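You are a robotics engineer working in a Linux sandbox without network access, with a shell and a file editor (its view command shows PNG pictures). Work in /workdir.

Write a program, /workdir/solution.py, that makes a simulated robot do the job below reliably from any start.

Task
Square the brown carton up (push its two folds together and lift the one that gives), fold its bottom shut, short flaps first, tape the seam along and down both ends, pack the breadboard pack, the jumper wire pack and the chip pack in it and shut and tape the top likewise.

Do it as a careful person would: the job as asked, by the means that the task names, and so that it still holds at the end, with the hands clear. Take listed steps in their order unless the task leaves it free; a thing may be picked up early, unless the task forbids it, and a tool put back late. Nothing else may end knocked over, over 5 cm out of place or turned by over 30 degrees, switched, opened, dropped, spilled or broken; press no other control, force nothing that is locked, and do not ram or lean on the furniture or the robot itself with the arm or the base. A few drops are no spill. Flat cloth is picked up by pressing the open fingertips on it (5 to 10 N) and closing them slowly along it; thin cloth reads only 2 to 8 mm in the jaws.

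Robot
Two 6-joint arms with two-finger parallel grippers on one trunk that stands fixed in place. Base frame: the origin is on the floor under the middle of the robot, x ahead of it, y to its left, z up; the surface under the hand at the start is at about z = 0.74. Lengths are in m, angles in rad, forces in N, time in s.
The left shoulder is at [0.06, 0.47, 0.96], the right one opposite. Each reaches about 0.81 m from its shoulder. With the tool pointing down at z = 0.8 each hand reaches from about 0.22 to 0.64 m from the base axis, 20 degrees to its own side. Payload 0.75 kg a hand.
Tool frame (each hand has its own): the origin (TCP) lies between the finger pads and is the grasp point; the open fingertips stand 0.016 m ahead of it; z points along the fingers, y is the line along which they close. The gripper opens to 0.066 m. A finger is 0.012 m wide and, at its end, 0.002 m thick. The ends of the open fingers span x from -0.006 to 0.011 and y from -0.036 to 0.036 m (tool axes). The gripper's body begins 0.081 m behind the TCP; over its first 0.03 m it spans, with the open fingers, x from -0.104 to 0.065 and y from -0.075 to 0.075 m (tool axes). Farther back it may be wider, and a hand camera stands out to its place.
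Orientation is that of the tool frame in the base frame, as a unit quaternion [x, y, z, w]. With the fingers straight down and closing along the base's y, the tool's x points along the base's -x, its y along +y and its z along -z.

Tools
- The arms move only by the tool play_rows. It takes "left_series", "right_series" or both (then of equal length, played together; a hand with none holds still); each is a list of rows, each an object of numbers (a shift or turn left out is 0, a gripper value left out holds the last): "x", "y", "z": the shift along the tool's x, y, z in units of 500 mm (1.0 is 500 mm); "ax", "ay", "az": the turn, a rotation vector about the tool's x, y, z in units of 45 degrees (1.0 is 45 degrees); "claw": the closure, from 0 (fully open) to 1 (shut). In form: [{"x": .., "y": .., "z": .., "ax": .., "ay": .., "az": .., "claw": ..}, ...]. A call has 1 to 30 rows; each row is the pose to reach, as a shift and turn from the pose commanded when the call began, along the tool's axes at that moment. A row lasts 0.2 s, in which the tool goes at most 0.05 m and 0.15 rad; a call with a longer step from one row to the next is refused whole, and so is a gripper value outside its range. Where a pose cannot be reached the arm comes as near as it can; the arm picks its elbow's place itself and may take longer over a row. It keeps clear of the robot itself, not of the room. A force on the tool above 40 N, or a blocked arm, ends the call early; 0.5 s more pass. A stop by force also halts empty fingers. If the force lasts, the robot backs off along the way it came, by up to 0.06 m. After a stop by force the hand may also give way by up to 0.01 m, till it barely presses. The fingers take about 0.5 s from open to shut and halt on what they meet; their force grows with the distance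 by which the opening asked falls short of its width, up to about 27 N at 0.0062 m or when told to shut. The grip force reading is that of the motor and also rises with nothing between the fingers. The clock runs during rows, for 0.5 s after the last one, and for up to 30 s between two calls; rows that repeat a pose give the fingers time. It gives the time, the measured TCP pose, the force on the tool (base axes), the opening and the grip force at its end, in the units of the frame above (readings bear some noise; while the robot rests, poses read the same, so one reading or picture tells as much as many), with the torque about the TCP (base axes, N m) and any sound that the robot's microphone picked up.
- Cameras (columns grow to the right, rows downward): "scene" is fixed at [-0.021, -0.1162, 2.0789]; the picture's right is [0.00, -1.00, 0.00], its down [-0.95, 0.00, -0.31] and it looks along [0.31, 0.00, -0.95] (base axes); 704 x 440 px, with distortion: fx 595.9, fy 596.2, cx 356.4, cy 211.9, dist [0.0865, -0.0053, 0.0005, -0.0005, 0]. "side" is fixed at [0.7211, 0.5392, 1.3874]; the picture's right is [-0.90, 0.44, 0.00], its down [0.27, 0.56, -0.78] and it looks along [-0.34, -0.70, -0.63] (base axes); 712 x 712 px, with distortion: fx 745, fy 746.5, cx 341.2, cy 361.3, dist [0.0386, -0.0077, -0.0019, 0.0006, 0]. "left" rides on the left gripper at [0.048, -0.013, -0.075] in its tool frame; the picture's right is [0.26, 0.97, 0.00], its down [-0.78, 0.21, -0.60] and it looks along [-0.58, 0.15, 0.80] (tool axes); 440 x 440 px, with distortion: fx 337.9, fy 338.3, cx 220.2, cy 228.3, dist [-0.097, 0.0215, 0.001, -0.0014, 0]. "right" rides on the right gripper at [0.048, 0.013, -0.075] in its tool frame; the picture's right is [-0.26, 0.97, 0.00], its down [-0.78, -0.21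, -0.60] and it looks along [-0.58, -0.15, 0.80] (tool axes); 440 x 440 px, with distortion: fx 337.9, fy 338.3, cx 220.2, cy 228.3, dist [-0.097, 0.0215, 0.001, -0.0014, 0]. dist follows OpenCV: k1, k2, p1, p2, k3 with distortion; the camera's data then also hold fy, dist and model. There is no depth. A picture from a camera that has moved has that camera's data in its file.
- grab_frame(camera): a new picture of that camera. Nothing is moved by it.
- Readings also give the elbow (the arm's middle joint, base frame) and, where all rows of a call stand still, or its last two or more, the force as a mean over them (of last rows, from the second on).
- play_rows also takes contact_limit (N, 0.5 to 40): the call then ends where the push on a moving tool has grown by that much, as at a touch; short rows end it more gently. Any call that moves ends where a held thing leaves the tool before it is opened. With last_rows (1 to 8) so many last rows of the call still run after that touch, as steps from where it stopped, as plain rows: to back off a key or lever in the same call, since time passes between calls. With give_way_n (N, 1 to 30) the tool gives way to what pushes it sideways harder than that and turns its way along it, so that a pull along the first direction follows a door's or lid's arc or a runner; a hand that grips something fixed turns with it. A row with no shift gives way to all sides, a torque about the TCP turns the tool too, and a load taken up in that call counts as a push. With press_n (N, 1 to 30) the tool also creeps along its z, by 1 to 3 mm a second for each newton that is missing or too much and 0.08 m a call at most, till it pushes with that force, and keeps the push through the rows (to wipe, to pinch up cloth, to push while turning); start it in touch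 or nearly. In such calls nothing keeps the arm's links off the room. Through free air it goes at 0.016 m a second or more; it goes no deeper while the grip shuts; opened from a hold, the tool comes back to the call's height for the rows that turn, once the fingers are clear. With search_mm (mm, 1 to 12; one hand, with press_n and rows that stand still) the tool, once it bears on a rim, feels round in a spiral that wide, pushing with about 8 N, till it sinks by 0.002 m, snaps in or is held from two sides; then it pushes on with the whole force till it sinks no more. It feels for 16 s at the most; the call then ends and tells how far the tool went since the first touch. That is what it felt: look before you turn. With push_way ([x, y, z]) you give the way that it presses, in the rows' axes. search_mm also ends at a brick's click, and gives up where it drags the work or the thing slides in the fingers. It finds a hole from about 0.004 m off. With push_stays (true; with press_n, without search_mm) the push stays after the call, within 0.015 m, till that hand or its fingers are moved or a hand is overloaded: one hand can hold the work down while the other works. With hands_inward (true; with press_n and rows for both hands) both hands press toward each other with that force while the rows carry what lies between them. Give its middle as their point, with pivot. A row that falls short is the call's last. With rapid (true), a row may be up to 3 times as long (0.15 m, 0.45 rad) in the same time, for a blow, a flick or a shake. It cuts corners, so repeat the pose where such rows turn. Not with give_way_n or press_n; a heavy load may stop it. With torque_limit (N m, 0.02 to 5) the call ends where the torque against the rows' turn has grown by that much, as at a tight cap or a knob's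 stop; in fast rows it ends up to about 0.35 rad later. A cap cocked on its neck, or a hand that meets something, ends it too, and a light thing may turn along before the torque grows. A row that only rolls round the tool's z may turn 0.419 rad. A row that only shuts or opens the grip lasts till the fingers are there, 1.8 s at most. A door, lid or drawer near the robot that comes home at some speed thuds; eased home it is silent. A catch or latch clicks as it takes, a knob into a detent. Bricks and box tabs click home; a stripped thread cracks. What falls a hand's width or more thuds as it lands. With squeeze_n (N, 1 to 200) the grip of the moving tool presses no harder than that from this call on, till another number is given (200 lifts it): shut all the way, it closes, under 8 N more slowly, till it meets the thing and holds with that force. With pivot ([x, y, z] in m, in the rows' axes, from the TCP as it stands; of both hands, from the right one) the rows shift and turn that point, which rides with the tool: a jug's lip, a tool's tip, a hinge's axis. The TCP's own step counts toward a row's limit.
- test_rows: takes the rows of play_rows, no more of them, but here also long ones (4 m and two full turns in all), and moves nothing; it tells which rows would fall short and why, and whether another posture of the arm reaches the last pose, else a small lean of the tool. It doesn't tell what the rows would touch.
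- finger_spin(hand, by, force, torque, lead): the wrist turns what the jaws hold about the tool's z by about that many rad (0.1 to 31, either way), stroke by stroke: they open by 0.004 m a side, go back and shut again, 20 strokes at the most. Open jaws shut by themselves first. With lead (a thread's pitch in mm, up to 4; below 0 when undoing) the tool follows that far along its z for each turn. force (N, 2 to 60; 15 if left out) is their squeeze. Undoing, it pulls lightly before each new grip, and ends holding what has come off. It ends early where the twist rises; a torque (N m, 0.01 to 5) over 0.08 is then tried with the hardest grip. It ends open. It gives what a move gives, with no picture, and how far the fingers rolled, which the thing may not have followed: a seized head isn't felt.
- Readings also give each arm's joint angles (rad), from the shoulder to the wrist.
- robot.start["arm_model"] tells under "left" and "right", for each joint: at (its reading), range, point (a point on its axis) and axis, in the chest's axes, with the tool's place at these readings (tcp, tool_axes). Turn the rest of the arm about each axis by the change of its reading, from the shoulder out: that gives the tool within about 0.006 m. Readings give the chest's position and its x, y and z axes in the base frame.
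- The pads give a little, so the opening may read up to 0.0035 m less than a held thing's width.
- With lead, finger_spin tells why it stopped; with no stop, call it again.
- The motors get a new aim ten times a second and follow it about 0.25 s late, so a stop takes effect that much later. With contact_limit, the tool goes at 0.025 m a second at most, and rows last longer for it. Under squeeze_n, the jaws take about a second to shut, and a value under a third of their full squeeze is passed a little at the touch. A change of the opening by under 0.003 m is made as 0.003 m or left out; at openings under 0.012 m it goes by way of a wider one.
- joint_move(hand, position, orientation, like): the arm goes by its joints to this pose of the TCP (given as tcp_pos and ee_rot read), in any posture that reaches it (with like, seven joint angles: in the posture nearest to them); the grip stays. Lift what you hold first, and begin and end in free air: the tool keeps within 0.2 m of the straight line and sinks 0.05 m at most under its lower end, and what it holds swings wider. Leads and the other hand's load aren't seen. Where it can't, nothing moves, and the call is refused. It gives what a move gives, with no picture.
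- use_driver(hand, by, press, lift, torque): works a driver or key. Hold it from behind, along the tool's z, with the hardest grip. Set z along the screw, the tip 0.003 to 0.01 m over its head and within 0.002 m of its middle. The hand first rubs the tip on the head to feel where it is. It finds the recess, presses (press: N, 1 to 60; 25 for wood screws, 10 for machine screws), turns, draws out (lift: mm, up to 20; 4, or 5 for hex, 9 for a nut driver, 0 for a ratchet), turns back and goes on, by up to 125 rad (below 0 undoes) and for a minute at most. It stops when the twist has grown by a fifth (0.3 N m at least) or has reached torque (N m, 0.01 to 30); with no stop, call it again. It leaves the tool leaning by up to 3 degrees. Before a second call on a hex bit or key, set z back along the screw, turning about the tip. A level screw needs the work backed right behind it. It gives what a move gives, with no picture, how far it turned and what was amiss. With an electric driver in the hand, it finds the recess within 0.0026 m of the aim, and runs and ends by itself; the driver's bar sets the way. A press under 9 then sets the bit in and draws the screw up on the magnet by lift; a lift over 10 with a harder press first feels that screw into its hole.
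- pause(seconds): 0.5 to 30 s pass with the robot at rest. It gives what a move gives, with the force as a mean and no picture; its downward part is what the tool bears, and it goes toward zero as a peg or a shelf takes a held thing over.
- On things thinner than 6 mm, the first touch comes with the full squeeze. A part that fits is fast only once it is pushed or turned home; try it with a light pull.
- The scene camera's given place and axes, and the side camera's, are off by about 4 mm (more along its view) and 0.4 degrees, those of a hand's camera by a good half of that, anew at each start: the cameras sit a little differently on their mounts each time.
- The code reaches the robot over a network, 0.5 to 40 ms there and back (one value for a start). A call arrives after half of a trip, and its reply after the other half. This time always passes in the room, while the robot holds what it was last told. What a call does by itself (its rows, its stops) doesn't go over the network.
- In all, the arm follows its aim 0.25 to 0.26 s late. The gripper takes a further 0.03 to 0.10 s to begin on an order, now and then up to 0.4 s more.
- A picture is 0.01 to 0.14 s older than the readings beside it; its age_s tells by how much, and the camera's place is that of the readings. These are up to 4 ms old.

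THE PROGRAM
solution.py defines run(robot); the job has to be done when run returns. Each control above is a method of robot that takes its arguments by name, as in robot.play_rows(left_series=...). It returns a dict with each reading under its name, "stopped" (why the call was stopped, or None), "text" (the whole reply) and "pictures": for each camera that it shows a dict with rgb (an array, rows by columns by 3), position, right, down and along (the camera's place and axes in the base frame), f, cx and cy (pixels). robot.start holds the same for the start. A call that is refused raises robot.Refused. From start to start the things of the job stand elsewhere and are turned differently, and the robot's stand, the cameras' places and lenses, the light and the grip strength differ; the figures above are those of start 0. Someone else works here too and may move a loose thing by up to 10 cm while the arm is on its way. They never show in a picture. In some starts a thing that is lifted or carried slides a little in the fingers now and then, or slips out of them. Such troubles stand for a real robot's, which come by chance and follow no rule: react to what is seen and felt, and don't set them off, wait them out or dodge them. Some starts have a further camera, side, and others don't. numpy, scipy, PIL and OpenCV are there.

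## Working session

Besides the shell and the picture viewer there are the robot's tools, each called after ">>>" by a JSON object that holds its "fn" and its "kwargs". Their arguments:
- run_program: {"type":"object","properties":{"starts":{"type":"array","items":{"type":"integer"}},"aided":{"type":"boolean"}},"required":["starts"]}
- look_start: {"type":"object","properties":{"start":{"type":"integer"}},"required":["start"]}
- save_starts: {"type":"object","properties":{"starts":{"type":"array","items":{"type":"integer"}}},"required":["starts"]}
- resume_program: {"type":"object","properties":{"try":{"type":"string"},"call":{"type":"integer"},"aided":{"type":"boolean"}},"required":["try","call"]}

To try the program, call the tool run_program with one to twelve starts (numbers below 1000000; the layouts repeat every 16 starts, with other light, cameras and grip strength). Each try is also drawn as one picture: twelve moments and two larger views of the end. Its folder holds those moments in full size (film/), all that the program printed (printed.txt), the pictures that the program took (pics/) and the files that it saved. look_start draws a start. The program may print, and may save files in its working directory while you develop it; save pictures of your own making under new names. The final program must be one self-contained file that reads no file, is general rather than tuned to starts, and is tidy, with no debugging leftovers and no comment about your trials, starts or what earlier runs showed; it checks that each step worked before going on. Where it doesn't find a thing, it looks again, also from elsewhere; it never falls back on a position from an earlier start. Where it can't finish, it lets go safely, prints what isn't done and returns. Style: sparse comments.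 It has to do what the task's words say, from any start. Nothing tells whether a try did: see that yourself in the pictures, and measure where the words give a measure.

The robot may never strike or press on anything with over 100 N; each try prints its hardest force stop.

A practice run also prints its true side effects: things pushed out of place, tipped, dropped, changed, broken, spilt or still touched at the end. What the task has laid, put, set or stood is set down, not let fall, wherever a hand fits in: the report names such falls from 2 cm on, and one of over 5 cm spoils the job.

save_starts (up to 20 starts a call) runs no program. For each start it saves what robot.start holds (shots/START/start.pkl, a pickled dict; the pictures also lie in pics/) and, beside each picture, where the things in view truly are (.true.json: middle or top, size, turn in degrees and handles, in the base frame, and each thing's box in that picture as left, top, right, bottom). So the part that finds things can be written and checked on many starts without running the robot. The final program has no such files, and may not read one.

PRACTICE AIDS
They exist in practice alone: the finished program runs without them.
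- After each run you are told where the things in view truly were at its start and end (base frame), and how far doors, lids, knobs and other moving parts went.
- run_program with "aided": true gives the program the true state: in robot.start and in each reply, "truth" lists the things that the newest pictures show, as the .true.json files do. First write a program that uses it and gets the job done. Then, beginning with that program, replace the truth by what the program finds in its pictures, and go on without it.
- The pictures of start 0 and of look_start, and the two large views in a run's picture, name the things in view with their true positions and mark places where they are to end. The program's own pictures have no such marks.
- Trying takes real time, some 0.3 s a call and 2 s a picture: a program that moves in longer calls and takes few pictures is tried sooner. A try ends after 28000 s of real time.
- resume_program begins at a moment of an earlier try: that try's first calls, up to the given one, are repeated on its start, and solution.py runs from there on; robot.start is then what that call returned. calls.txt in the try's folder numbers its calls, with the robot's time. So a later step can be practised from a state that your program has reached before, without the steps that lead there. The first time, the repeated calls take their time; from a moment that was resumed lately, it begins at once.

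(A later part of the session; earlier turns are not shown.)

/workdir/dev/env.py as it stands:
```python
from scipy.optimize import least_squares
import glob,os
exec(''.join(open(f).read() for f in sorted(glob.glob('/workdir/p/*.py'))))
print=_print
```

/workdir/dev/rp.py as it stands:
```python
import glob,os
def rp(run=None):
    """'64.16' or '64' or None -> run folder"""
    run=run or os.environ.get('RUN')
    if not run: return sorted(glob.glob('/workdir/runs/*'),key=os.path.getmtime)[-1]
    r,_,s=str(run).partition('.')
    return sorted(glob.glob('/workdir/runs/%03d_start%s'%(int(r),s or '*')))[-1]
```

```bash
cd /workdir; cat p/z_dev.py; wc runs/083_start45/dev.txt; grep -v "^ *roll" runs/083_start45/dev.txt | cut -c1-220 | tail -60
```

```text
import pickle as _pk, base64 as _b64, zlib as _z
np.set_printoptions(precision=4, suppress=True, linewidth=150)
LOG = []; MARKS = {}
def ff(v, k=1): return ','.join(f'{x*k:.0f}' for x in v)
class Done(Exception): pass
class Spy:
    def __init__(s, robot, n=0): s.r = robot; s.start = robot.start; s.Refused = robot.Refused; s.n = n; s.truth = robot.start.get('truth', []); s.job = None; s.last = robot.start
    def __getattr__(s, name):
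        def call(**kw):
            r = getattr(s.r, name)(**kw); s.n += 1
            if 'truth' in r: s.truth = r['truth']
            if name == 'grab_frame': LOG.append(('pic', s.n, kw['camera'], {k: v for k, v in s.last.items() if k not in ('pictures', 'text')}, r['pictures'][kw['camera']], r.get('truth')))
            elif name != 'test_rows':
                s.last = r
                LOG.append(('move', {h: s.job.arm[h].cmd for h in HANDS}, {k: v for k, v in r.items() if k != 'pictures'}, s.n, {h: (a.at, a.R, a.tip) for h, a in s.job.arm.items()}))
                s.job.take(r); s.job.heard = s.job.heard[:len(s.job.heard) - len(r.get('heard') or '')]; mark(s.job, str(s.n))
                if r.get('heard'): print(r['heard'].replace('rip', '~').replace(', ', ''), end='')
                if r['stopped']: print(f'STOP@{s.n}', r['stopped'][:70])
                for l in r.get('text', '').split('\n'):
                    if l and not l.startswith(('time_s', 'left_', 'right_', 'left joints', 'right joints', 'heard:', 'chest', 'stops so', 'stopped')): print(f'NOTE@{s.n}', l[:140])
            return r
        return call
def truth(J, cam=None):
    if cam: J.robot.grab_frame(camera=cam if cam != 'side' or 'side' in J.robot.start['pictures'] else 'scene')
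    return {t['name'].replace('brown carton ', ''): t for t in J.robot.truth}
def tell(J, tag='', cam=None, hands=(), gun=False):
    T = truth(J, cam); s = f'<{tag}@{J.robot.n}> '
    for n, t in sorted(T.items()):
        k = ''.join(w[0] for w in n.split())
        if 'now' in t and (k == 'lw' or (k[-1] == 'f' and abs(t['now']) > 1.9) or (k == 'rw' and 'left wall' not in T)): s += f"{k}={t['now']:.0f} "
    for n in ('brown carton', 'red tape gun')[:1 + gun]:
        if n in T: s += f"| {ff(T[n]['centre'], 1000)} y{T[n].get('yaw'):.0f} t{T[n].get('tilt')} "
    for h in hands: a = J.arm[h]; s += f'| {h[0].upper()} {ff(a.pos, 1000)} e {ff(a.pos - a.at, 1000)} P {ff(a.push)} '
    print(s); return T
def gtell(J, box, u, z, lean):
    T = truth(J); g = T.get('red tape gun'); R = J.right; s = f'<{u*1e3:.0f},{z*1e3:.0f},{lean}@{J.robot.n}>'; b = T.get('brown carton')
    if g and g['centre'][2] > 0.78:
        from scipy.optimize import least_squares
        c = V(*g['centre']); hd = V(*g['handles'][0]) - c; R0 = R.axes @ GUN_TOOL.T; y = math.radians(g['yaw'])
        def res(x):
            G = rv(x) @ R0
            return np.r_[(G @ V(-0.0935, -0.0175, 0) - hd) / 0.0005, (math.degrees(math.acos(np.clip(G[2, 2], -1, 1))) - g['tilt']) / 0.4, (G[1, 0] * math.cos(y) - G[0, 0] * math.sin(y)) / 0.01, x / 0.2]
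        G = rv(least_squares(res, np.zeros(3)).x) @ R0
        s += ' ro ' + ff(box.W.T @ (c + G @ V(0.141, -0.05, 0) - box.at(0, 0, 0.002)), 1e3) + ' sl ' + ff(np.degrees(rlog(R0.T @ G)))
    s += f' e {ff(box.W.T @ (R.pos - R.at), 1e3)} P {ff(box.W.T @ R.push)} w{R.width*1e4-200:.0f}'
    if b and truebox(T) is not None: t = truebox(T); s += f' | {ff(box.W.T @ (t[:3] - box.c), 1e3)} {t[3]:.0f}'
    print(s)
def truebox(T):
    t = T.get('brown carton')
    if not t or t['centre'][2] < 0.77: return None
    yaw = wrapped(t['yaw'] + 90); up = t['centre'][2] < 0.83
    sh = T.get('left wall', T.get('right wall', {'now': 88}))['now']
    return np.r_[V(*t['centre']) + Rz(yaw) @ V(0.072 * (-1 if up else 1), -0.07 * cos(sh), 0) + UP * HIGH / 2, yaw]
OUT = []; _print = print
def print(*a, end='\n'):
    OUT.append(' '.join(map(str, a)) + end)
    if 'Mock' in globals() and not (str(a[0])[:1] == '<' and ',' in str(a[0])[:8] or str(a[0])[:1] == '~'): _print(*a, end=end)
def after(name, f):
    old = getattr(Job, name)
    def new(J, *a, **k):
        r = old(J, *a, **k); f(J, r, *a); return r
    setattr(Job, name, new)
def _exam(J, b, *a):
    T = truth(J); t = T.get('brown carton'); tb = truebox(T) if b.end != 'side' else t and V(*t['centre'], t['yaw'] + 90)
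    print(f'[{b.end}]', ff(b.c[:2], 1e3), f'y{b.yaw:.0f} s{b.shear:.0f}', ff(getattr(b, 'flaps', ())), 'T' + ''.join('.#'[int(t)] for t in getattr(b, 'tape', ())), 'err', tb is not None and ff((V(*b.c[:2], b.yaw) - tb[[0, 1, 3]]) * (1e3, 1e3, 1)), end=' '); tell(J)
def _pick(J, r, name, *a):
    t = truth(J).get(name); L = J.left; p = J.things[name]
    print(f'<pick@{J.robot.n}>', name[:4], ff(p.middle, 1e3), int(p.yaw), r and ff(J.carried[1][:2]), r and t and (ff(L.axes.T @ (V(*t['centre']) - L.tcp), 1e3), t['tilt']))
after('examine', _exam); after('pick', _pick); after('pop', lambda J, *a: tell(J, 'pop', hands=HANDS))
after('roll', lambda J, r, *a: gtell(J, *a[:4])); after('drag', lambda J, r, m: print('drag', len(m), J.robot.n))
after('calibrate', lambda J, r: print('cal', *[ff(np.degrees(a.offsets)) for a in J.arm.values()]))
_retreat = Job.retreat
def retreat(J, *a):
    import sys, traceback; e = sys.exc_info()[1] or sys.last_value
    print(f'!!@{J.robot.n}', str(e)[:70], e and [(f.name, f.lineno) for f in traceback.extract_tb(e.__traceback__)[1:] if f.name not in ('new', 'go', 'steer', 'play')]); _retreat(J, *a)
Job.retreat = retreat
def _init(e, *a): import sys; Exception.__init__(e, *a); sys.last_value = e
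Trouble.__init__ = _init
import sys; sys.last_value = None
def _gun(J, g, *a):
    t = truth(J).get('red tape gun'); e = ''
    if t: e = f"true {ff(t['centre'], 1e3)} y{t['yaw']:.0f} t{t['tilt']} err {g and ff((g.c - g.W @ V(.0367, .0113 * g.side, 0) - t['centre'])[:2], 1e3)}"
    print(f'<gun@{J.robot.n}>', g and (ff(g.c[:2], 1e3), f'y{g.yaw:.0f} s{g.side}'), e)
after('find_gun', _gun); after('nudge_gun', lambda J, *a: print('nudged', J.robot.n)); after('move_gun', lambda J, *a: print('moved', J.robot.n)); after('turn_gun', lambda J, *a: print('turned', J.robot.n))
STAGES = [(n, (lambda J, f=f: getattr(J, f.__name__)())) for n, (_, f) in zip('cal park square stand short close flip load short2 close2'.split(), STEPS)]
import io as _io
class _P(_pk.Pickler):
    def persistent_id(s, o): return o.__name__ if isinstance(o, type) and globals().get(o.__name__) is o and o.__module__ == Done.__module__ else None
class _U(_pk.Unpickler):
    def persistent_load(s, n): return globals()[n]
def mark(J, name):
    f = _io.BytesIO(); _P(f).dump({k: v for k, v in J.__dict__.items() if k not in ('robot',)} | {'reply': {k: v for k, v in getattr(J, 'reply', {}).items() if k != 'pictures'}})
    MARKS[name] = (J.robot.n, f.getvalue())
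def devrun(robot, stages):
    spy = Spy(robot, RESUME[1] if RESUME else 0)
    if RESUME:
        J = Job.__new__(Job); J.__dict__.update(_U(_io.BytesIO(_z.decompress(_b64.b64decode(RESUME[2])))).load()); J.robot = spy
        names = [s[0] for s in stages]; stages = stages[names.index(RESUME[0]):]
    else: J = Job(spy)
    spy.job = J
    try:
        for name, f in stages:
            print('==', name, spy.n); mark(J, name); f(J)
        mark(J, 'end')
    except Done: print('gave up')
    except Exception as e:
        import traceback; print('EXC', repr(e)[:200], [(f.name, f.lineno) for f in traceback.extract_tb(e.__traceback__)[1:]], 'call', spy.n)
    finally:
        open('dev.txt', 'w').write(''.join(OUT)); 'Mock' in globals() or _print(*[l[:150] for l in ''.join(OUT).splitlines() if '!!' in l or 'EXC' in l or 'NOTE' in l][:8], sep='\n')
        _pk.dump(LOG, open('log.pkl', 'wb')); _pk.dump(MARKS, open('marks.pkl', 'wb'))
def DBG(fits, cost, errors):
    f = sorted(fits, key=cost); print('   ', *[f"{ff(x.flaps) or int(x.shear)}:{cost(x):.0f}" for x in f[:4]], f'n{len(errors(f[0]))} {(np.abs(errors(f[0])) < 3).mean():.2f}')
  163  1982 12719 runs/083_start45/dev.txt
<144,-20,54@655> ro 7,143,-27 sl 0,0,-2 e -2,0,-11 P -2,-4,5 w18 | -1,8,0 35
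<144,20,36@656> ro -2,148,1 sl -1,-0,-2 e 0,2,-3 P -4,-5,4 w18 | -1,8,0 35
<144,70,15@657> ro -1,153,57 sl -1,-0,-1 e 1,3,2 P -1,-4,4 w18 | -1,8,0 35
snap<-40,100,15@658> ro -3,-32,91 sl -1,-0,-2 e 1,0,4 P -3,-1,3 w18 | -1,8,0 35
    90,90,90,90:1657 42,80,24,80:1961 4,76,12,73:2129 5,8,12,70:2261 n713 0.96
[top] 334,-125 y36 s90 90,90,90,90 T##########...# err 3,-0,0 <@673> bbf=90 btf=90 ftf=90 ltf=90 lw=88 rtf=90 | 388,-80,792 y-54 t90 
<gun@680> ('477,-522', 'y15 s1') true 443,-541,769 y15 t0 err 2,-2
<-141,-47,-52@695> ro 3,-135,-34 sl -0,0,0 e 4,6,14 P 0,0,3 w18 | -3,1,0 36
<-124,-47,-52@696> ro -3,-120,-45 sl -1,0,-1 e -0,3,1 P -2,3,6 w18 | -3,1,0 36
~<-118,-46,-52@697> ro -2,-114,-44 sl -1,0,-1 e 0,2,1 P -1,7,6 w18 | -3,1,0 36
<-117,-34,-52@698> ro -5,-115,-39 sl -1,0,0 e -2,2,-3 P -1,5,7 w18 | -3,1,0 36
~<-117,-20,-52@699> ro 0,-116,-20 sl -0,0,1 e 1,2,3 P -0,4,7 w18 | -3,1,0 36
<-117,-6,-52@700> ro 0,-115,-7 sl 0,0,0 e 1,2,1 P -0,4,6 w18 | -3,1,0 36
<-116,24,-28@701> ro -2,-118,22 sl -0,0,0 e 1,-1,0 P -3,1,5 w18 | -3,1,0 36
<-96,22,19@703> ro -2,-98,15 sl -1,0,-0 e 0,-4,-1 P -1,0,3 w16 | -3,1,0 36
~<-96,12,18@704> ro 0,-97,13 sl 0,-0,-0 e 4,-1,6 P -1,0,-10 w16 | -3,1,0 36
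~<-45,12,14@705> ro -2,-53,13 sl -1,-0,1 e 4,-6,6 P 0,2,-11 w16 | -3,1,0 36
~~<30,12,12@710> ro -5,31,12 sl -1,-1,2 e 4,5,7 P 2,2,-10 w16 | -2,2,0 36
~~<96,12,14@711> ro -1,93,12 sl -0,-1,2 e 5,1,7 P 2,3,-12 w16 | -2,2,0 36
<112,16,50@712> ro -9,103,12 sl 0,-1,1 e -4,-6,2 P 3,4,3 w16 | -3,1,0 36
<120,-4,82@713> ro -9,118,-15 sl 0,-1,1 e -4,2,-5 P 2,6,4 w16 | -3,1,0 36
<120,-8,82@714> ro -6,118,-15 sl 1,-0,0 e -2,2,-0 P -2,-5,5 w16 | -3,1,0 36
~<118,-10,82@715> ro -6,119,-30 sl 1,-1,-2 e -2,-1,-5 P -2,-11,6 w21 | -3,1,0 36
<117,-20,82@716> ro -3,119,-27 sl 2,-2,-3 e 3,-1,5 P 3,1,3 w24 | -3,1,0 36
~<117,-32,82@717> ro -4,119,-42 sl 1,-2,-4 e -0,-3,2 P 0,-4,2 w26 | -3,1,0 36
snap~<117,-46,82@718> ro -4,119,-60 sl 2,-1,-4 e -1,-4,-3 P -4,-10,5 w26 | -3,1,0 36
<130,-38,66@719> ro -2,141,-47 sl 2,-2,-4 e 1,5,1 P 3,6,4 w26 | -3,1,0 36
<144,-20,54@720> ro -7,152,-38 sl 1,-2,-4 e -1,-2,-9 P -4,-6,4 w26 | -3,1,0 36
<144,20,36@721> ro -3,161,13 sl 2,-2,-4 e 2,2,-2 P -3,-4,4 w26 | -3,1,0 36
snap<144,70,15@722> ro 1,160,73 sl -1,-1,-2 e 2,5,2 P -3,-4,2 w21 | -3,1,0 36
<-40,100,15@723> ro -2,-32,101 sl -0,-0,-2 e 1,-0,5 P -3,-2,2 w18 | -3,1,0 36
    90,90,90,90:1731 20,81,27,80:1927 21,75,-24,75:2558 5,77,-18,70:2702 n692 0.95
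[top] 331,-114 y37 s91 90,90,90,90 T##########.### err 3,1,0 <@738> btf=90 ftf=90 ltf=90 lw=88 rtf=90 | 384,-69,792 y-53 t90 
    90,90,88,90:1557 27,80,22,80:1965 4,75,11,71:2140 30,75,1,75:2322 n701 0.97
[top] 345,-131 y36 s91 90,90,88,90 T##########.### err 3,-0,0 <@759> bbf=90 btf=90 ftf=90 ltf=90 lw=88 rtf=90 | 399,-86,792 y-54 t90 
<gun@766> ('470,-525', 'y15 s1') true 435,-544,769 y14 t0 err 2,-2
<-141,-47,-52@781> ro 132,-172,-27 sl 2,35,3 e 2,6,12 P 1,-1,4 w24 | -3,1,0 36
<-124,-47,-52@782> ro 132,-158,-37 sl 2,34,4 e 2,2,1 P -2,4,6 w24 | -3,1,0 36
<-118,-46,-52@783> ro 130,-131,-33 sl 1,35,3 e -1,18,5 P -2,2,6 w24 | -3,1,0 36
<-116,-46,-52@784> ro 128,-131,-35 sl 2,35,3 e -3,18,6 P -2,2,7 w24 | -3,1,0 36
<-114,-46,-52@785> ro 128,-131,-35 sl 2,35,4 e -2,17,7 P -2,3,7 w24 | -3,1,0 36
<-112,-46,-52@786> ro 129,-129,-35 sl 2,35,4 e -2,17,7 P -2,2,7 w24 | -3,1,0 36
<-110,-46,-52@787> ro 130,-127,-33 sl 2,35,3 e -1,18,8 P -1,3,6 w24 | -3,1,0 36
<-108,-46,-52@788> ro 130,-127,-33 sl 2,35,4 e -1,16,9 P -3,4,7 w24 | -3,1,0 36
<-106,-46,-52@789> ro 129,-124,-35 sl 2,35,3 e -2,16,7 P -2,2,6 w24 | -3,1,0 36
<-105,-34,-52@790> ro 129,-123,-23 sl 2,35,4 e -2,16,6 P -2,1,7 w24 | -3,1,0 36
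<-105,-20,-52@791> ro 130,-123,-6 sl 2,35,3 e -1,17,8 P 0,-0,6 w24 | -3,1,0 36
<-105,-6,-52@792> ro 131,-124,8 sl 2,35,3 e -0,16,8 P -1,-0,7 w24 | -3,1,0 36
<-116,24,-28@793> ro 131,-144,50 sl 2,35,4 e 1,2,-0 P -3,2,4 w24 | -3,1,0 36
<-96,22,19@795> ro 131,-99,61 sl 2,35,4 e 1,-4,-1 P 0,1,2 w24 | -3,1,0 36
<-96,12,18@796> ro 123,-93,34 sl 1,34,5 e -6,5,-10 P 0,-1,3 w24 | -3,1,0 36
<-45,12,14@797> ro 124,-44,37 sl 2,35,4 e -6,3,-7 P 2,2,4 w24 | -3,1,0 36
<30,12,12@802> ro 124,-9,37 sl 2,33,6 e 1,-22,-5 P 3,9,4 w29 | 1,11,0 38
STOP@803 stopped in row 10 (right hand): the arm was blocked; the commanded pos
Trying again: a move was stopped: stopped in row 10 (right hand): the arm was blocked; the commanded pose is now the measured one.
!!@803 a move was stopped: stopped in row 10 (right hand): the arm was blocke [('seal', 1750), ('end_strip', 1640), ('roll', 1597)]
NOTE@813 right hand out of reach, approached as far as the arm can: row 21 (row 21: the arm can't take that pose from this posture; short by 0.023 m 
!!@813 a move was stopped: out of reach [('retreat', 1875), ('retreat', 1677), ('swing', 389)]
STOP@821 stopped in row 3 (right hand): the force on the tool passed its limit 
EXC Trouble('a move was stopped: stopped in row 3 (right hand): the force on the tool passed its limit at 40 N (the readings are from after the stop); the commanded pose is now the measured one') [('<lambda>', 1885), ('c
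```

```bash
cd /workdir; grep -n -v "^[~a-z]*<-\?[0-9]*,-\?[0-9]*,-\?[0-9]*@" runs/083_start45/dev.txt | cut -c1-200 | sed -n 1,70p; sed -n '/== close2/,$p' runs/083_start45/dev.txt | sed -n 1,26p | cut -c1-150
```

```text
1:== cal 0
2:cal 1,0,-0,-2,-0,-1 -0,-0,1,-0,1,-1
3:== park 45
4:<pick@65> chip 372,64,752 14 0,0 ('2,1,8', 0)
5:<pick@79> brea 604,81,750 174 180,-36 ('10,-0,9', 2)
6:<pick@86> jump 519,-19,753 87 False False
7:drag 1 94
8:<pick@109> jump 472,71,753 90 180,0 ('2,-1,8', 1)
9:== square 117
10:drag 1 126
11:drag 2 135
12:<pop@165> lw=28 | 337,-49,742 y-88 t0 | L 336,51,748 e -1,-1,-0 P -2,-8,-1 | R 346,-271,815 e 0,0,0 P 1,10,-0 
13:    82:1638 54:4323 54:4326 35:6570 n763 0.85
14:[side] 350,-79 y2 s82  T err 4,-1,0 <@189> lw=83 | 346,-78,742 y-88 t0 
15:== stand 189
16:    0,1,-5,2:2229 0,79,-4,2:2373 0,1,5,84:2549 0,79,5,84:2723 n740 0.85
17:[bottom] 343,-81 y1 s91 0,1,-5,2 T.............. err 2,-1,1 <@216> lw=89 | 269,-79,861 y-90 t90 
18:== short 216
19:    0,85,2,70:2050 0,-4,2,70:2591 0,80,2,-27:2640 0,-4,6,-13:3134 n809 0.88
20:[bottom] 338,-83 y2 s91 0,85,2,70 T....##........ err 2,-0,1 <@235> lbf=69 lw=88 rbf=68 | 264,-82,861 y-89 t90 
21:== close 235
22:    1,75,-1,77:1590 1,79,-1,78:1592 1,75,-1,77:1595 1,73,-1,-2:1906 n771 0.99
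23:[bottom] 314,-155 y42 s95 1,75,-1,77 T.............. err 3,-1,0 <@256> lbf=68 lw=87 rbf=68 | 255,-199,861 y-48 t90 
24:    90,90,94,90:861 40,89,31,80:985 41,75,0,75:1287 0,70,0,70:1738 n432 0.99
25:[bottom] 341,-139 y36 s96 90,90,94,90 T.............. err 3,-1,0 <@295> bbf=90 btf=4 fbf=90 lbf=90 lw=87 rbf=90 | 277,-178,861 y-54 t90 
26:<gun@298> ('458,-517', 'y16 s1') true 424,-537,769 y16 t0 err 2,-1
51:    89,90,88,90:1468 22,80,31,81:1598 22,75,-2,75:2220 3,72,-2,70:2386 n639 0.99
52:[bottom] 335,-126 y38 s95 89,90,88,90 T############## err 2,-0,1 <@358> bbf=90 fbf=90 lbf=90 lw=88 rbf=90 | 273,-167,861 y-53 t90 
53:<gun@361> ('462,-521', 'y16 s1') true 428,-541,769 y16 t0 err 2,-1
54:== flip 362
55:    90,90,90,90:1761 28,82,23,80:1927 28,80,14,77:1952 -28,75,13,70:2953 n816 0.91
56:[bottom] 350,-78 y3 s94 90,90,90,90 T############## err 2,2,1 <@383> bbf=90 fbf=90 lbf=90 lw=88 rbf=90 | 276,-80,861 y-88 t90 
57:    2,-2,1,5:1991 2,70,1,5:2207 2,-2,1,70:2407 2,70,1,70:2625 n700 0.88
58:[top] 364,-80 y-2 s88 2,-2,1,5 T..........#..# err 4,3,-0 <@417> lbf=90 lw=88 | 432,-82,792 y-92 t90 
59:== load 417
60:    2,-1,1,3:1819 2,70,1,3:2066 2,-0,1,70:2206 2,70,1,70:2466 n691 0.85
61:[top] 364,10 y-2 s88 2,-1,1,3 T..........#..# err 4,2,-0 <@438> bbf=90 fbf=90 lbf=90 lw=88 | 433,9,792 y-92 t90 
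62:STOP@448 stopped in row 4 (left hand): the held thing left the tool; the comman
63:Trying again: a move was stopped: stopped in row 4 (left hand): the held thing left the tool; the commanded pose is now the measured one.
64:!!@448 a move was stopped: stopped in row 4 (left hand): the held thing left  [('<lambda>', 1780), ('stow', 1024), ('pick', 951)]
65:    2,-1,1,3:1793 2,70,1,3:1978 2,-1,2,70:2208 2,70,2,70:2390 n686 0.89
66:[top] 364,11 y-2 s89 2,-1,1,3 T..........#..# err 3,3,-0 <@461> bbf=90 fbf=90 lbf=90 lw=88 | 433,9,792 y-92 t90 
67:<pick@474> brea 405,562,810 -2 -0,-22 ('27,0,5', 0)
68:    2,-2,1,3:1896 2,70,0,3:2143 2,-2,0,70:2397 2,75,0,75:2637 n688 0.91
69:[top] 365,11 y-2 s87 2,-2,1,3 T..........#..# err 4,2,0 <@492> bbf=90 fbf=90 lbf=90 lw=88 | 433,9,792 y-92 t90 
70:<pick@503> jump 372,476,813 180 -180,-17 ('23,0,7', 0)
71:    2,-1,1,3:2080 2,70,1,3:2254 2,-2,1,70:2554 2,75,1,75:2726 n692 0.90
72:[top] 365,10 y-2 s87 2,-1,1,3 T..........#..# err 4,1,0 <@521> bbf=90 fbf=90 lbf=90 lw=88 | 433,9,792 y-92 t90 
73:<pick@532> chip 375,390,812 180 -180,-17 ('20,1,8', 1)
74:    1,-2,0,2:2128 1,70,0,2:2360 1,-2,0,70:2709 1,70,0,70:2938 n712 0.91
75:[top] 365,10 y-2 s87 1,-2,0,2 T..#.......#..# err 4,1,0 <@552> bbf=90 fbf=90 lbf=90 lw=88 | 433,9,792 y-92 t90 
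76:== short2 553
77:    1,70,1,70:2340 1,75,1,75:2340 1,75,1,75:2342 1,70,1,70:2344 n759 0.83
78:[top] 356,13 y-3 s90 1,70,1,70 T..........#..# err 3,3,0 <@572> bbf=90 fbf=90 lbf=90 ltf=67 lw=88 rtf=69 | 425,9,792 y-93 t90 
79:== close2 572
80:    90,90,90,90:735 68,81,28,80:824 68,76,-3,75:1041 2,13,1,70:1136 n423 1.00
81:[top] 341,-142 y36 s91 90,90,90,90 T..........#... err 4,-1,1 <@614> bbf=90 btf=90 fbf=90 ftf=90 lbf=90 ltf=90 lw=88 rbf=90 rtf=90 | 394,-98,792 y-55 t90 
82:<gun@617> ('462,-522', 'y16 s1') 
108:    90,90,90,90:1657 42,80,24,80:1961 4,76,12,73:2129 5,8,12,70:2261 n713 0.96
109:[top] 334,-125 y36 s90 90,90,90,90 T##########...# err 3,-0,0 <@673> bbf=90 btf=90 ftf=90 ltf=90 lw=88 rtf=90 | 388,-80,792 y-54 t90 
110:<gun@680> ('477,-522', 'y15 s1') true 443,-541,769 y15 t0 err 2,-2
135:    90,90,90,90:1731 20,81,27,80:1927 21,75,-24,75:2558 5,77,-18,70:2702 n692 0.95
136:[top] 331,-114 y37 s91 90,90,90,90 T##########.### err 3,1,0 <@738> btf=90 ftf=90 ltf=90 lw=88 rtf=90 | 384,-69,792 y-53 t90 
137:    90,90,88,90:1557 27,80,22,80:1965 4,75,11,71:2140 30,75,1,75:2322 n701 0.97
138:[top] 345,-131 y36 s91 90,90,88,90 T##########.### err 3,-0,0 <@759> bbf=90 btf=90 ftf=90 ltf=90 lw=88 rtf=90 | 399,-86,792 y-54 t90 
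139:<gun@766> ('470,-525', 'y15 s1') true 435,-544,769 y14 t0 err 2,-2
157:STOP@803 stopped in row 10 (right hand): the arm was blocked; the commanded pos
158:Trying again: a move was stopped: stopped in row 10 (right hand): the arm was blocked; the commanded pose is now the measured one.
159:!!@803 a move was stopped: stopped in row 10 (right hand): the arm was blocke [('seal', 1750), ('end_strip', 1640), ('roll', 1597)]
160:NOTE@813 right hand out of reach, approached as far as the arm can: row 21 (row 21: the arm can't take that pose from this posture; short by 0.023 m 
== close2 572
    90,90,90,90:735 68,81,28,80:824 68,76,-3,75:1041 2,13,1,70:1136 n423 1.00
[top] 341,-142 y36 s91 90,90,90,90 T..........#... err 4,-1,1 <@614> bbf=90 btf=90 fbf=90 ftf=90 lbf=90 ltf=90 lw=88 rbf=90 rtf=90 | 394,-98,792 y-55 
<gun@617> ('462,-522', 'y16 s1') 
<-141,-47,-52@629> ro 16,-133,-33 sl 1,3,-1 e 4,5,13 P -1,0,3 w16 | -3,3,0 35
<-124,-47,-52@630> ro 8,-117,-43 sl -0,2,-2 e -1,2,2 P -2,3,7 w16 | -3,3,0 35
~<-118,-46,-52@631> ro 9,-115,-47 sl -0,3,-0 e 0,1,2 P -3,7,5 w16 | -3,3,0 35
<-117,-34,-52@632> ro 8,-114,-42 sl -0,2,1 e -1,1,-3 P -1,4,6 w18 | -3,3,0 35
<-117,-20,-52@633> ro 11,-115,-24 sl 0,3,1 e 0,1,1 P 0,3,8 w18 | -3,3,0 35
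<-117,-6,-52@634> ro 8,-114,-11 sl 0,2,1 e -1,2,-1 P -0,4,7 w18 | -3,3,0 35
<-116,24,-28@635> ro 12,-118,19 sl 1,3,1 e 2,-1,0 P -2,2,4 w18 | -3,3,0 35
<-96,22,19@637> ro 7,-101,13 sl -1,2,0 e 0,-5,-1 P -1,1,2 w16 | -3,3,0 35
~<-96,12,18@638> ro 2,-112,-2 sl -1,2,1 e -5,-13,-7 P 0,3,2 w18 | -3,3,0 35
~<-45,12,14@639> ro 2,-102,10 sl -4,1,11 e -0,-20,-1 P 2,5,-0 w44 | -3,3,0 35
~~<30,12,12@644> ro 15,26,12 sl -4,0,11 e 5,6,7 P 2,2,-8 w47 | -1,8,0 35
~~<96,12,14@645> ro 11,82,12 sl -4,-1,12 e 2,-0,4 P 2,4,-9 w50 | -1,8,0 35
<112,16,50@646> ro 9,110,27 sl 0,1,-0 e -5,2,-5 P 3,3,4 w16 | -1,8,0 35
<120,-4,82@647> ro 3,106,11 sl 0,1,1 e -0,-4,19 P 0,-1,-2 w18 | -1,8,0 35
<120,-8,82@648> ro 3,101,11 sl 1,1,3 e -1,-6,17 P -2,-7,-1 w21 | -1,8,0 35
<118,-10,82@649> ro 9,88,12 sl 1,1,4 e 3,-17,15 P 3,5,-2 w21 | -1,8,0 35
~<116,-10,82@650> ro 6,87,11 sl 1,1,3 e 1,-16,14 P -3,-6,2 w21 | -1,8,0 35
<115,-20,82@651> ro 8,85,13 sl 1,2,4 e 1,-17,24 P -2,-5,-1 w21 | -1,8,0 35
~<115,-32,82@652> ro 7,76,13 sl 1,0,8 e 2,-21,25 P -3,-5,-2 w31 | -1,8,0 35
<115,-46,82@653> ro 5,72,12 sl -1,-1,8 e 2,-23,24 P -3,-6,-2 w37 | -1,8,0 35
~<130,-38,66@654> ro 5,105,12 sl -1,-1,9 e -1,-3,12 P 2,5,-1 w37 | -1,8,0 35
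<144,-20,54@655> ro 7,143,-27 sl 0,0,-2 e -2,0,-11 P -2,-4,5 w18 | -1,8,0 35
```

```bash
cd /workdir; for s in 46 36 33 35; do echo "--- $s"; grep -h "T[#.]*[#][#.]* \|!!\|^==" runs/083_start$s/dev.txt | cut -c1-110; done
```

```text
--- 46
== cal 0
== park 45
== square 104
== stand 169
== short 196
== close 215
[bottom] 349,-121 y37 s95 87,90,90,90 T###########... err 3,0,0 <@319> bbf=90 fbf=90 lbf=90 lw=87 rbf=90 | 287
[bottom] 345,-115 y39 s95 87,90,90,90 T############## err 3,-0,-0 <@385> bbf=90 fbf=90 lbf=90 lw=87 rbf=90 | 2
== flip 389
[bottom] 356,-78 y3 s94 81,90,90,90 T############## err 3,1,-0 <@410> bbf=90 fbf=90 lbf=90 lw=87 rbf=90 | 281,
[top] 367,-79 y-3 s88 2,1,1,3 T..........#..# err 5,1,0 <@444> lbf=90 lw=87 | 434,-81,792 y-93 t90 
== load 444
[top] 365,12 y-2 s88 2,-1,2,4 T..........#..# err 6,3,-0 <@465> bbf=90 fbf=90 lbf=90 lw=87 | 432,10,792 y-92 t
[top] 366,12 y-3 s87 1,-1,1,4 T..........#..# err 5,1,0 <@493> bbf=90 fbf=90 lbf=90 lw=87 | 433,10,792 y-93 t9
[top] 366,10 y-2 s88 1,-0,1,2 T..........#..# err 5,-1,1 <@524> bbf=90 fbf=90 lbf=90 lw=87 | 433,10,792 y-93 t
[top] 366,12 y-3 s87 1,-1,1,4 T..........#..# err 5,1,0 <@560> bbf=90 fbf=90 lbf=90 lw=87 | 433,10,792 y-93 t9
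== short2 561
[top] 355,10 y-3 s86 1,70,1,70 T..........#..# err 4,-0,-0 <@580> bbf=90 fbf=90 lbf=90 ltf=67 lw=87 rtf=69 | 4
== close2 580
[top] 340,-140 y38 s89 90,90,90,90 T..........#... err 3,2,-0 <@622> bbf=90 btf=90 fbf=90 ftf=90 lbf=90 ltf=90
[top] 336,-126 y39 s90 90,90,90,90 T############## err 4,-0,1 <@683> bbf=90 btf=90 ftf=90 ltf=90 lw=87 rbf=90 
--- 36
== cal 0
== park 45
== square 107
== stand 169
== short 196
== close 215
[bottom] 339,-130 y38 s95 91,90,90,90 T############.. err -1,1,0 <@325> bbf=90 fbf=90 lbf=90 lw=87 rbf=90 | 28
[bottom] 335,-119 y38 s95 86,90,90,90 T############## err -1,0,0 <@391> bbf=90 fbf=90 lbf=90 lw=87 rbf=90 | 27
== flip 395
[bottom] 357,-80 y3 s95 79,90,90,90 T############## err -0,-1,-0 <@416> bbf=90 fbf=90 lbf=90 lw=87 rbf=90 | 28
[top] 364,-82 y-2 s86 2,0,0,4 T..........#..# err 1,-0,1 <@450> lbf=90 lw=87 | 436,-82,792 y-93 t90 
== load 450
[top] 363,12 y-3 s87 2,-5,0,6 T.............# err 0,2,0 <@471> bbf=90 fbf=90 lbf=90 lw=87 | 435,9,792 y-93 t90
[top] 363,8 y-2 s86 0,-2,1,3 T..........#..# err 1,-1,1 <@500> bbf=90 fbf=90 lbf=90 lw=87 | 434,9,792 y-93 t90
[top] 364,10 y-2 s86 1,-2,-0,5 T..........#..# err 2,1,1 <@526> bbf=90 fbf=90 lbf=90 lw=87 | 434,9,792 y-93 t9
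[top] 363,8 y-2 s86 0,-1,1,3 T..........#..# err 1,-1,1 <@556> bbf=90 fbf=90 lbf=90 lw=87 | 434,9,792 y-93 t90
== short2 560
[top] 355,8 y-4 s87 1,70,-0,70 T..........#..# err 1,-1,0 <@579> bbf=90 fbf=90 lbf=90 ltf=66 lw=87 rtf=68 | 42
== close2 579
[top] 340,-138 y38 s90 90,90,90,90 T..........#... err 0,1,-0 <@621> bbf=90 btf=90 fbf=90 ftf=90 lbf=90 ltf=90
[top] 338,-128 y38 s88 90,90,90,90 T############## err 1,-2,0 <@681> bbf=90 btf=90 ftf=90 ltf=90 lw=87 rtf=90 
--- 33
== cal 0
== park 45
!!@91 a move was stopped: stopped in row 7 (left hand): the held thing left  [('set_aside', 1008), ('pick', 95
== square 148
== stand 211
== short 238
== close 257
[bottom] 337,-130 y38 s93 90,90,90,90 T############## err 3,1,-0 <@358> bbf=90 fbf=90 lbf=90 lw=88 rbf=90 | 27
== flip 362
[bottom] 340,-79 y1 s93 90,90,90,90 T############## err 2,2,-1 <@383> bbf=90 fbf=90 lbf=90 lw=88 rbf=90 | 266,
[top] 358,-77 y-2 s89 1,-0,1,5 T..........#..# err 3,3,0 <@417> lbf=90 lw=88 | 427,-81,792 y-92 t90 
== load 417
[top] 359,13 y-2 s88 2,-1,-0,6 T..........#..# err 4,3,0 <@438> bbf=90 lbf=90 lw=88 | 427,9,792 y-92 t90 
[top] 360,11 y-2 s88 1,1,0,5 T..........#..# err 3,2,-0 <@463> bbf=90 lbf=90 lw=88 | 429,8,792 y-92 t90 
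[top] 360,12 y-2 s90 0,1,1,5 T..........#..# err 3,4,-0 <@493> bbf=90 lbf=90 lw=88 | 429,8,792 y-92 t90 
[top] 360,12 y-2 s89 1,0,0,5 T..#.......#..# err 3,3,-0 <@520> bbf=90 lbf=90 lw=88 | 429,8,792 y-92 t90 
== short2 521
[top] 353,14 y-3 s88 2,75,-1,75 T......#...#..# err 5,4,-0 <@540> bbf=90 lbf=90 ltf=66 lw=88 rtf=68 | 420,8,79
== close2 540
[top] 342,-144 y35 s90 90,90,90,90 T..........#... err 2,2,0 <@582> bbf=90 btf=90 fbf=90 ftf=90 lbf=90 ltf=90 
[top] 339,-131 y35 s90 90,90,90,90 T############## err 3,2,0 <@642> bbf=90 btf=90 ftf=90 ltf=90 lw=88 rtf=90 |
--- 35
== cal 0
== park 46
== square 113
== stand 175
== short 202
[bottom] 340,-76 y-2 s92 1,69,1,79 T.....#........ err 1,2,-1 <@221> lbf=70 lw=87 rbf=66 | 267,-73,861 y-91 t9
== close 221
[bottom] 341,-128 y36 s94 92,90,90,90 T############## err 2,-1,-2 <@320> bbf=90 fbf=90 lbf=90 lw=88 rbf=90 | 2
== flip 324
[bottom] 287,-81 y3 s92 83,90,90,90 T############## err 1,-0,-1 <@345> bbf=90 fbf=90 lbf=90 lw=88 rbf=90 | 214
[top] 372,-80 y-3 s88 2,1,1,2 T..........#..# err 2,-0,-1 <@379> lbf=90 lw=88 | 442,-80,792 y-92 t90 
== load 379
[top] 375,10 y-3 s89 2,1,1,2 T..........#..# err 2,-0,-1 <@400> bbf=90 lbf=90 lw=88 | 445,10,792 y-92 t90 
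[top] 377,10 y-3 s88 0,1,1,3 T..........#..# err 3,1,-1 <@427> bbf=90 lbf=90 lw=88 | 446,9,792 y-92 t90 
[top] 377,10 y-3 s88 0,0,1,3 T..........#..# err 3,0,-1 <@453> bbf=90 lbf=90 lw=88 | 446,9,792 y-92 t90 
[top] 376,10 y-3 s89 -0,1,1,2 T..#.......#..# err 2,0,-1 <@480> bbf=90 lbf=90 lw=88 | 446,9,792 y-92 t90 
== short2 484
[top] 373,10 y-3 s87 1,75,0,75 T..........#..# err 3,1,-1 <@503> bbf=90 fbf=90 lbf=90 ltf=67 lw=88 rtf=66 | 44
== close2 503
[top] 339,-141 y40 s91 90,90,90,90 T..........#... err 2,-1,1 <@545> bbf=90 btf=90 fbf=90 ftf=90 lbf=90 ltf=90
[top] 337,-127 y40 s91 90,90,83,90 T############## err 2,-0,-0 <@606> bbf=90 btf=90 ftf=90 ltf=90 lw=88 rtf=90
```

```bash
cd /workdir; cat dev/lg.py; cat dev/pv.py; ls runs/083_start45/film runs/083_start45 | head -40; RUN=83.45 python3 dev/lg.py r 766 782
```

```text
import sys; sys.path.insert(0,'/workdir/dev')
from util import *
exec(open('/workdir/dev/rp.py').read()); R=rp()
f=lambda v:','.join(f'{x:.0f}' for x in v)
for e in pickle.load(open(R+'/log.pkl','rb')):
    if e[0]!='move' or not int(sys.argv[2])<=e[3]<=int(sys.argv[3]): continue
    _,cmd,r,n,aim=e; s=f"{n}"
    for h in HANDS:
        if h[0] in sys.argv[1]:
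            p=V(*r[h+'_tcp_pos']); Q=Rot.from_quat(r[h+'_ee_rot']).as_matrix(); at,Ra,tip=aim[h]
            s+=f" |{h[0]} {f((p+Q@tip)*1000)} e {f((p+Q@tip-at)*1000)} r {f(np.degrees(rlog(Q@Ra.T)))} P {f(-V(*r[h+'_contact_force']))} w{r[h+'_width']*1000:.0f}"
    if 'c' in sys.argv[1]:
        for t in sorted(r.get('truth',[]),key=lambda t:t['name']):
            k=''.join(w[0] for w in t['name'].split()[2:])
            if t['name']=='brown carton': s+=f" |{f(V(*t['centre'])*1000)} y{t['yaw']:.0f} t{t['tilt']}"
            elif 'now' in t and (k=='lw' or (k[-1]=='f' and abs(t['now'])>1.9)): s+=f" {k}={t['now']:.0f}"
    print(s,(r['stopped'] or '')[:40])
# helpers to inspect logged pictures: exec this; R, L(og), J (state), views(cam)
import pickle,sys,io
exec(open('/workdir/dev/env.py').read())
exec(open('/workdir/dev/rp.py').read())
def load(run=None):
    R=rp(run)
    L=pickle.load(open(R+'/log.pkl','rb')); M=pickle.load(open(R+'/marks.pkl','rb'))
    J=Job.__new__(Job); J.__dict__.update(_U(io.BytesIO(list(M.values())[-1][1])).load()); return L,J
def pics(L,J,cam,lo=0,hi=9999): return [(e[1],J.corrected(cam,View(e[4],J.cast.get(cam,0)),joints_of(e[3],cam) if cam in HANDS else None,J.errors.get(cam,np.zeros(6))),e[5]) for e in L if e[0]=='pic' and e[2]==cam and lo<=e[1]<=hi]
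def show(v,model=None,kinds=(),ground='table'):
    im=np.clip(v.rgb[...,::-1],0,255).astype(np.uint8).copy()
    for k in kinds:
        o=v.outline(k,ground)
        for p in v.pixels(v.p+np.c_[o,np.ones(len(o))]@v.R.T): cv2.circle(im,tuple(map(int,p)),0,(255,0,255))
    for parts in (model or {}).values():
        for b in parts: cv2.polylines(im,[cv2.convexHull((v.pixels(b)*16).astype(np.int32))],True,(0,255,255),1,cv2.LINE_AA,4)
    return im
def save(ims,h=440): cv2.imwrite('/workdir/v/m.png',np.hstack([cv2.resize(i,(i.shape[1]*h//i.shape[0],h),interpolation=cv2.INTER_AREA) for i in ims]))
def view_at(a,n):
    L,J=load(a); M={int(k):v[1] for k,v in pickle.load(open(rp(a)+'/marks.pkl','rb')).items() if k.isdigit()}
    e=[e for e in L if e[0]=='pic' and e[1]==n][0]; st=_U(io.BytesIO(M[max(k for k in M if k<n)])).load(); cam=e[2]
    J.__dict__.update(st)
    return J,J.corrected(cam,View(e[4],st['cast'].get(cam,0)),joints_of(e[3],cam) if cam in HANDS else None,J.errors[cam]),{t['name']:t for t in e[5]}
runs/083_start45:
calls.txt
dev.txt
film
film.png
log.pkl
marks.pkl
pics
printed.txt
solution.py

runs/083_start45/film:
00_0s.png
01_191s.png
02_362s.png
03_572s.png
04_687s.png
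05_761s.png
06_808s.png
07_944s.png
08_1014s.png
09_1129s.png
10_1160s.png
11_1260s.png
767 |r 376,-422,1066 e -4,-2,6 r 1,-1,-2 P -2,0,-2 w66 
768 |r 393,-574,813 e -2,-1,2 r 1,-1,-1 P -0,-0,-1 w66 
771 |r 395,-576,780 e -0,-3,2 r 1,-1,-0 P 0,-1,-1 w66 
772 |r 395,-577,767 e -0,-4,1 r 1,-1,-1 P 0,1,-1 w66 
773 |r 391,-573,765 e -4,0,-1 r 2,-1,-1 P -2,1,0 w66 
774 |r 390,-573,766 e -5,-0,0 r 2,-1,-1 P -0,-0,2 w66 
775 |r 394,-576,768 e -1,-3,2 r 1,-1,-1 P 1,0,0 w66 
776 |r 394,-576,768 e -1,-3,2 r 1,-1,-1 P 1,-0,-1 w66 
777 |r 395,-576,768 e -0,-3,2 r 1,-1,-1 P 2,-1,-2 w22 
778 |r 389,-572,811 e -6,1,-0 r 2,-1,-1 P -1,1,6 w22 
779 |r 374,-422,1061 e -6,-2,1 r 0,-1,-1 P -0,1,6 w22 
780 |r 434,-260,907 e -4,-3,-7 r -1,1,-1 P 2,-1,5 w22 
781 |r 428,-240,811 e -3,4,10 r 1,4,-3 P 1,0,4 w22 
782 |r 419,-230,799 e -1,0,-1 r 1,3,-2 P -4,2,6 w22 
```

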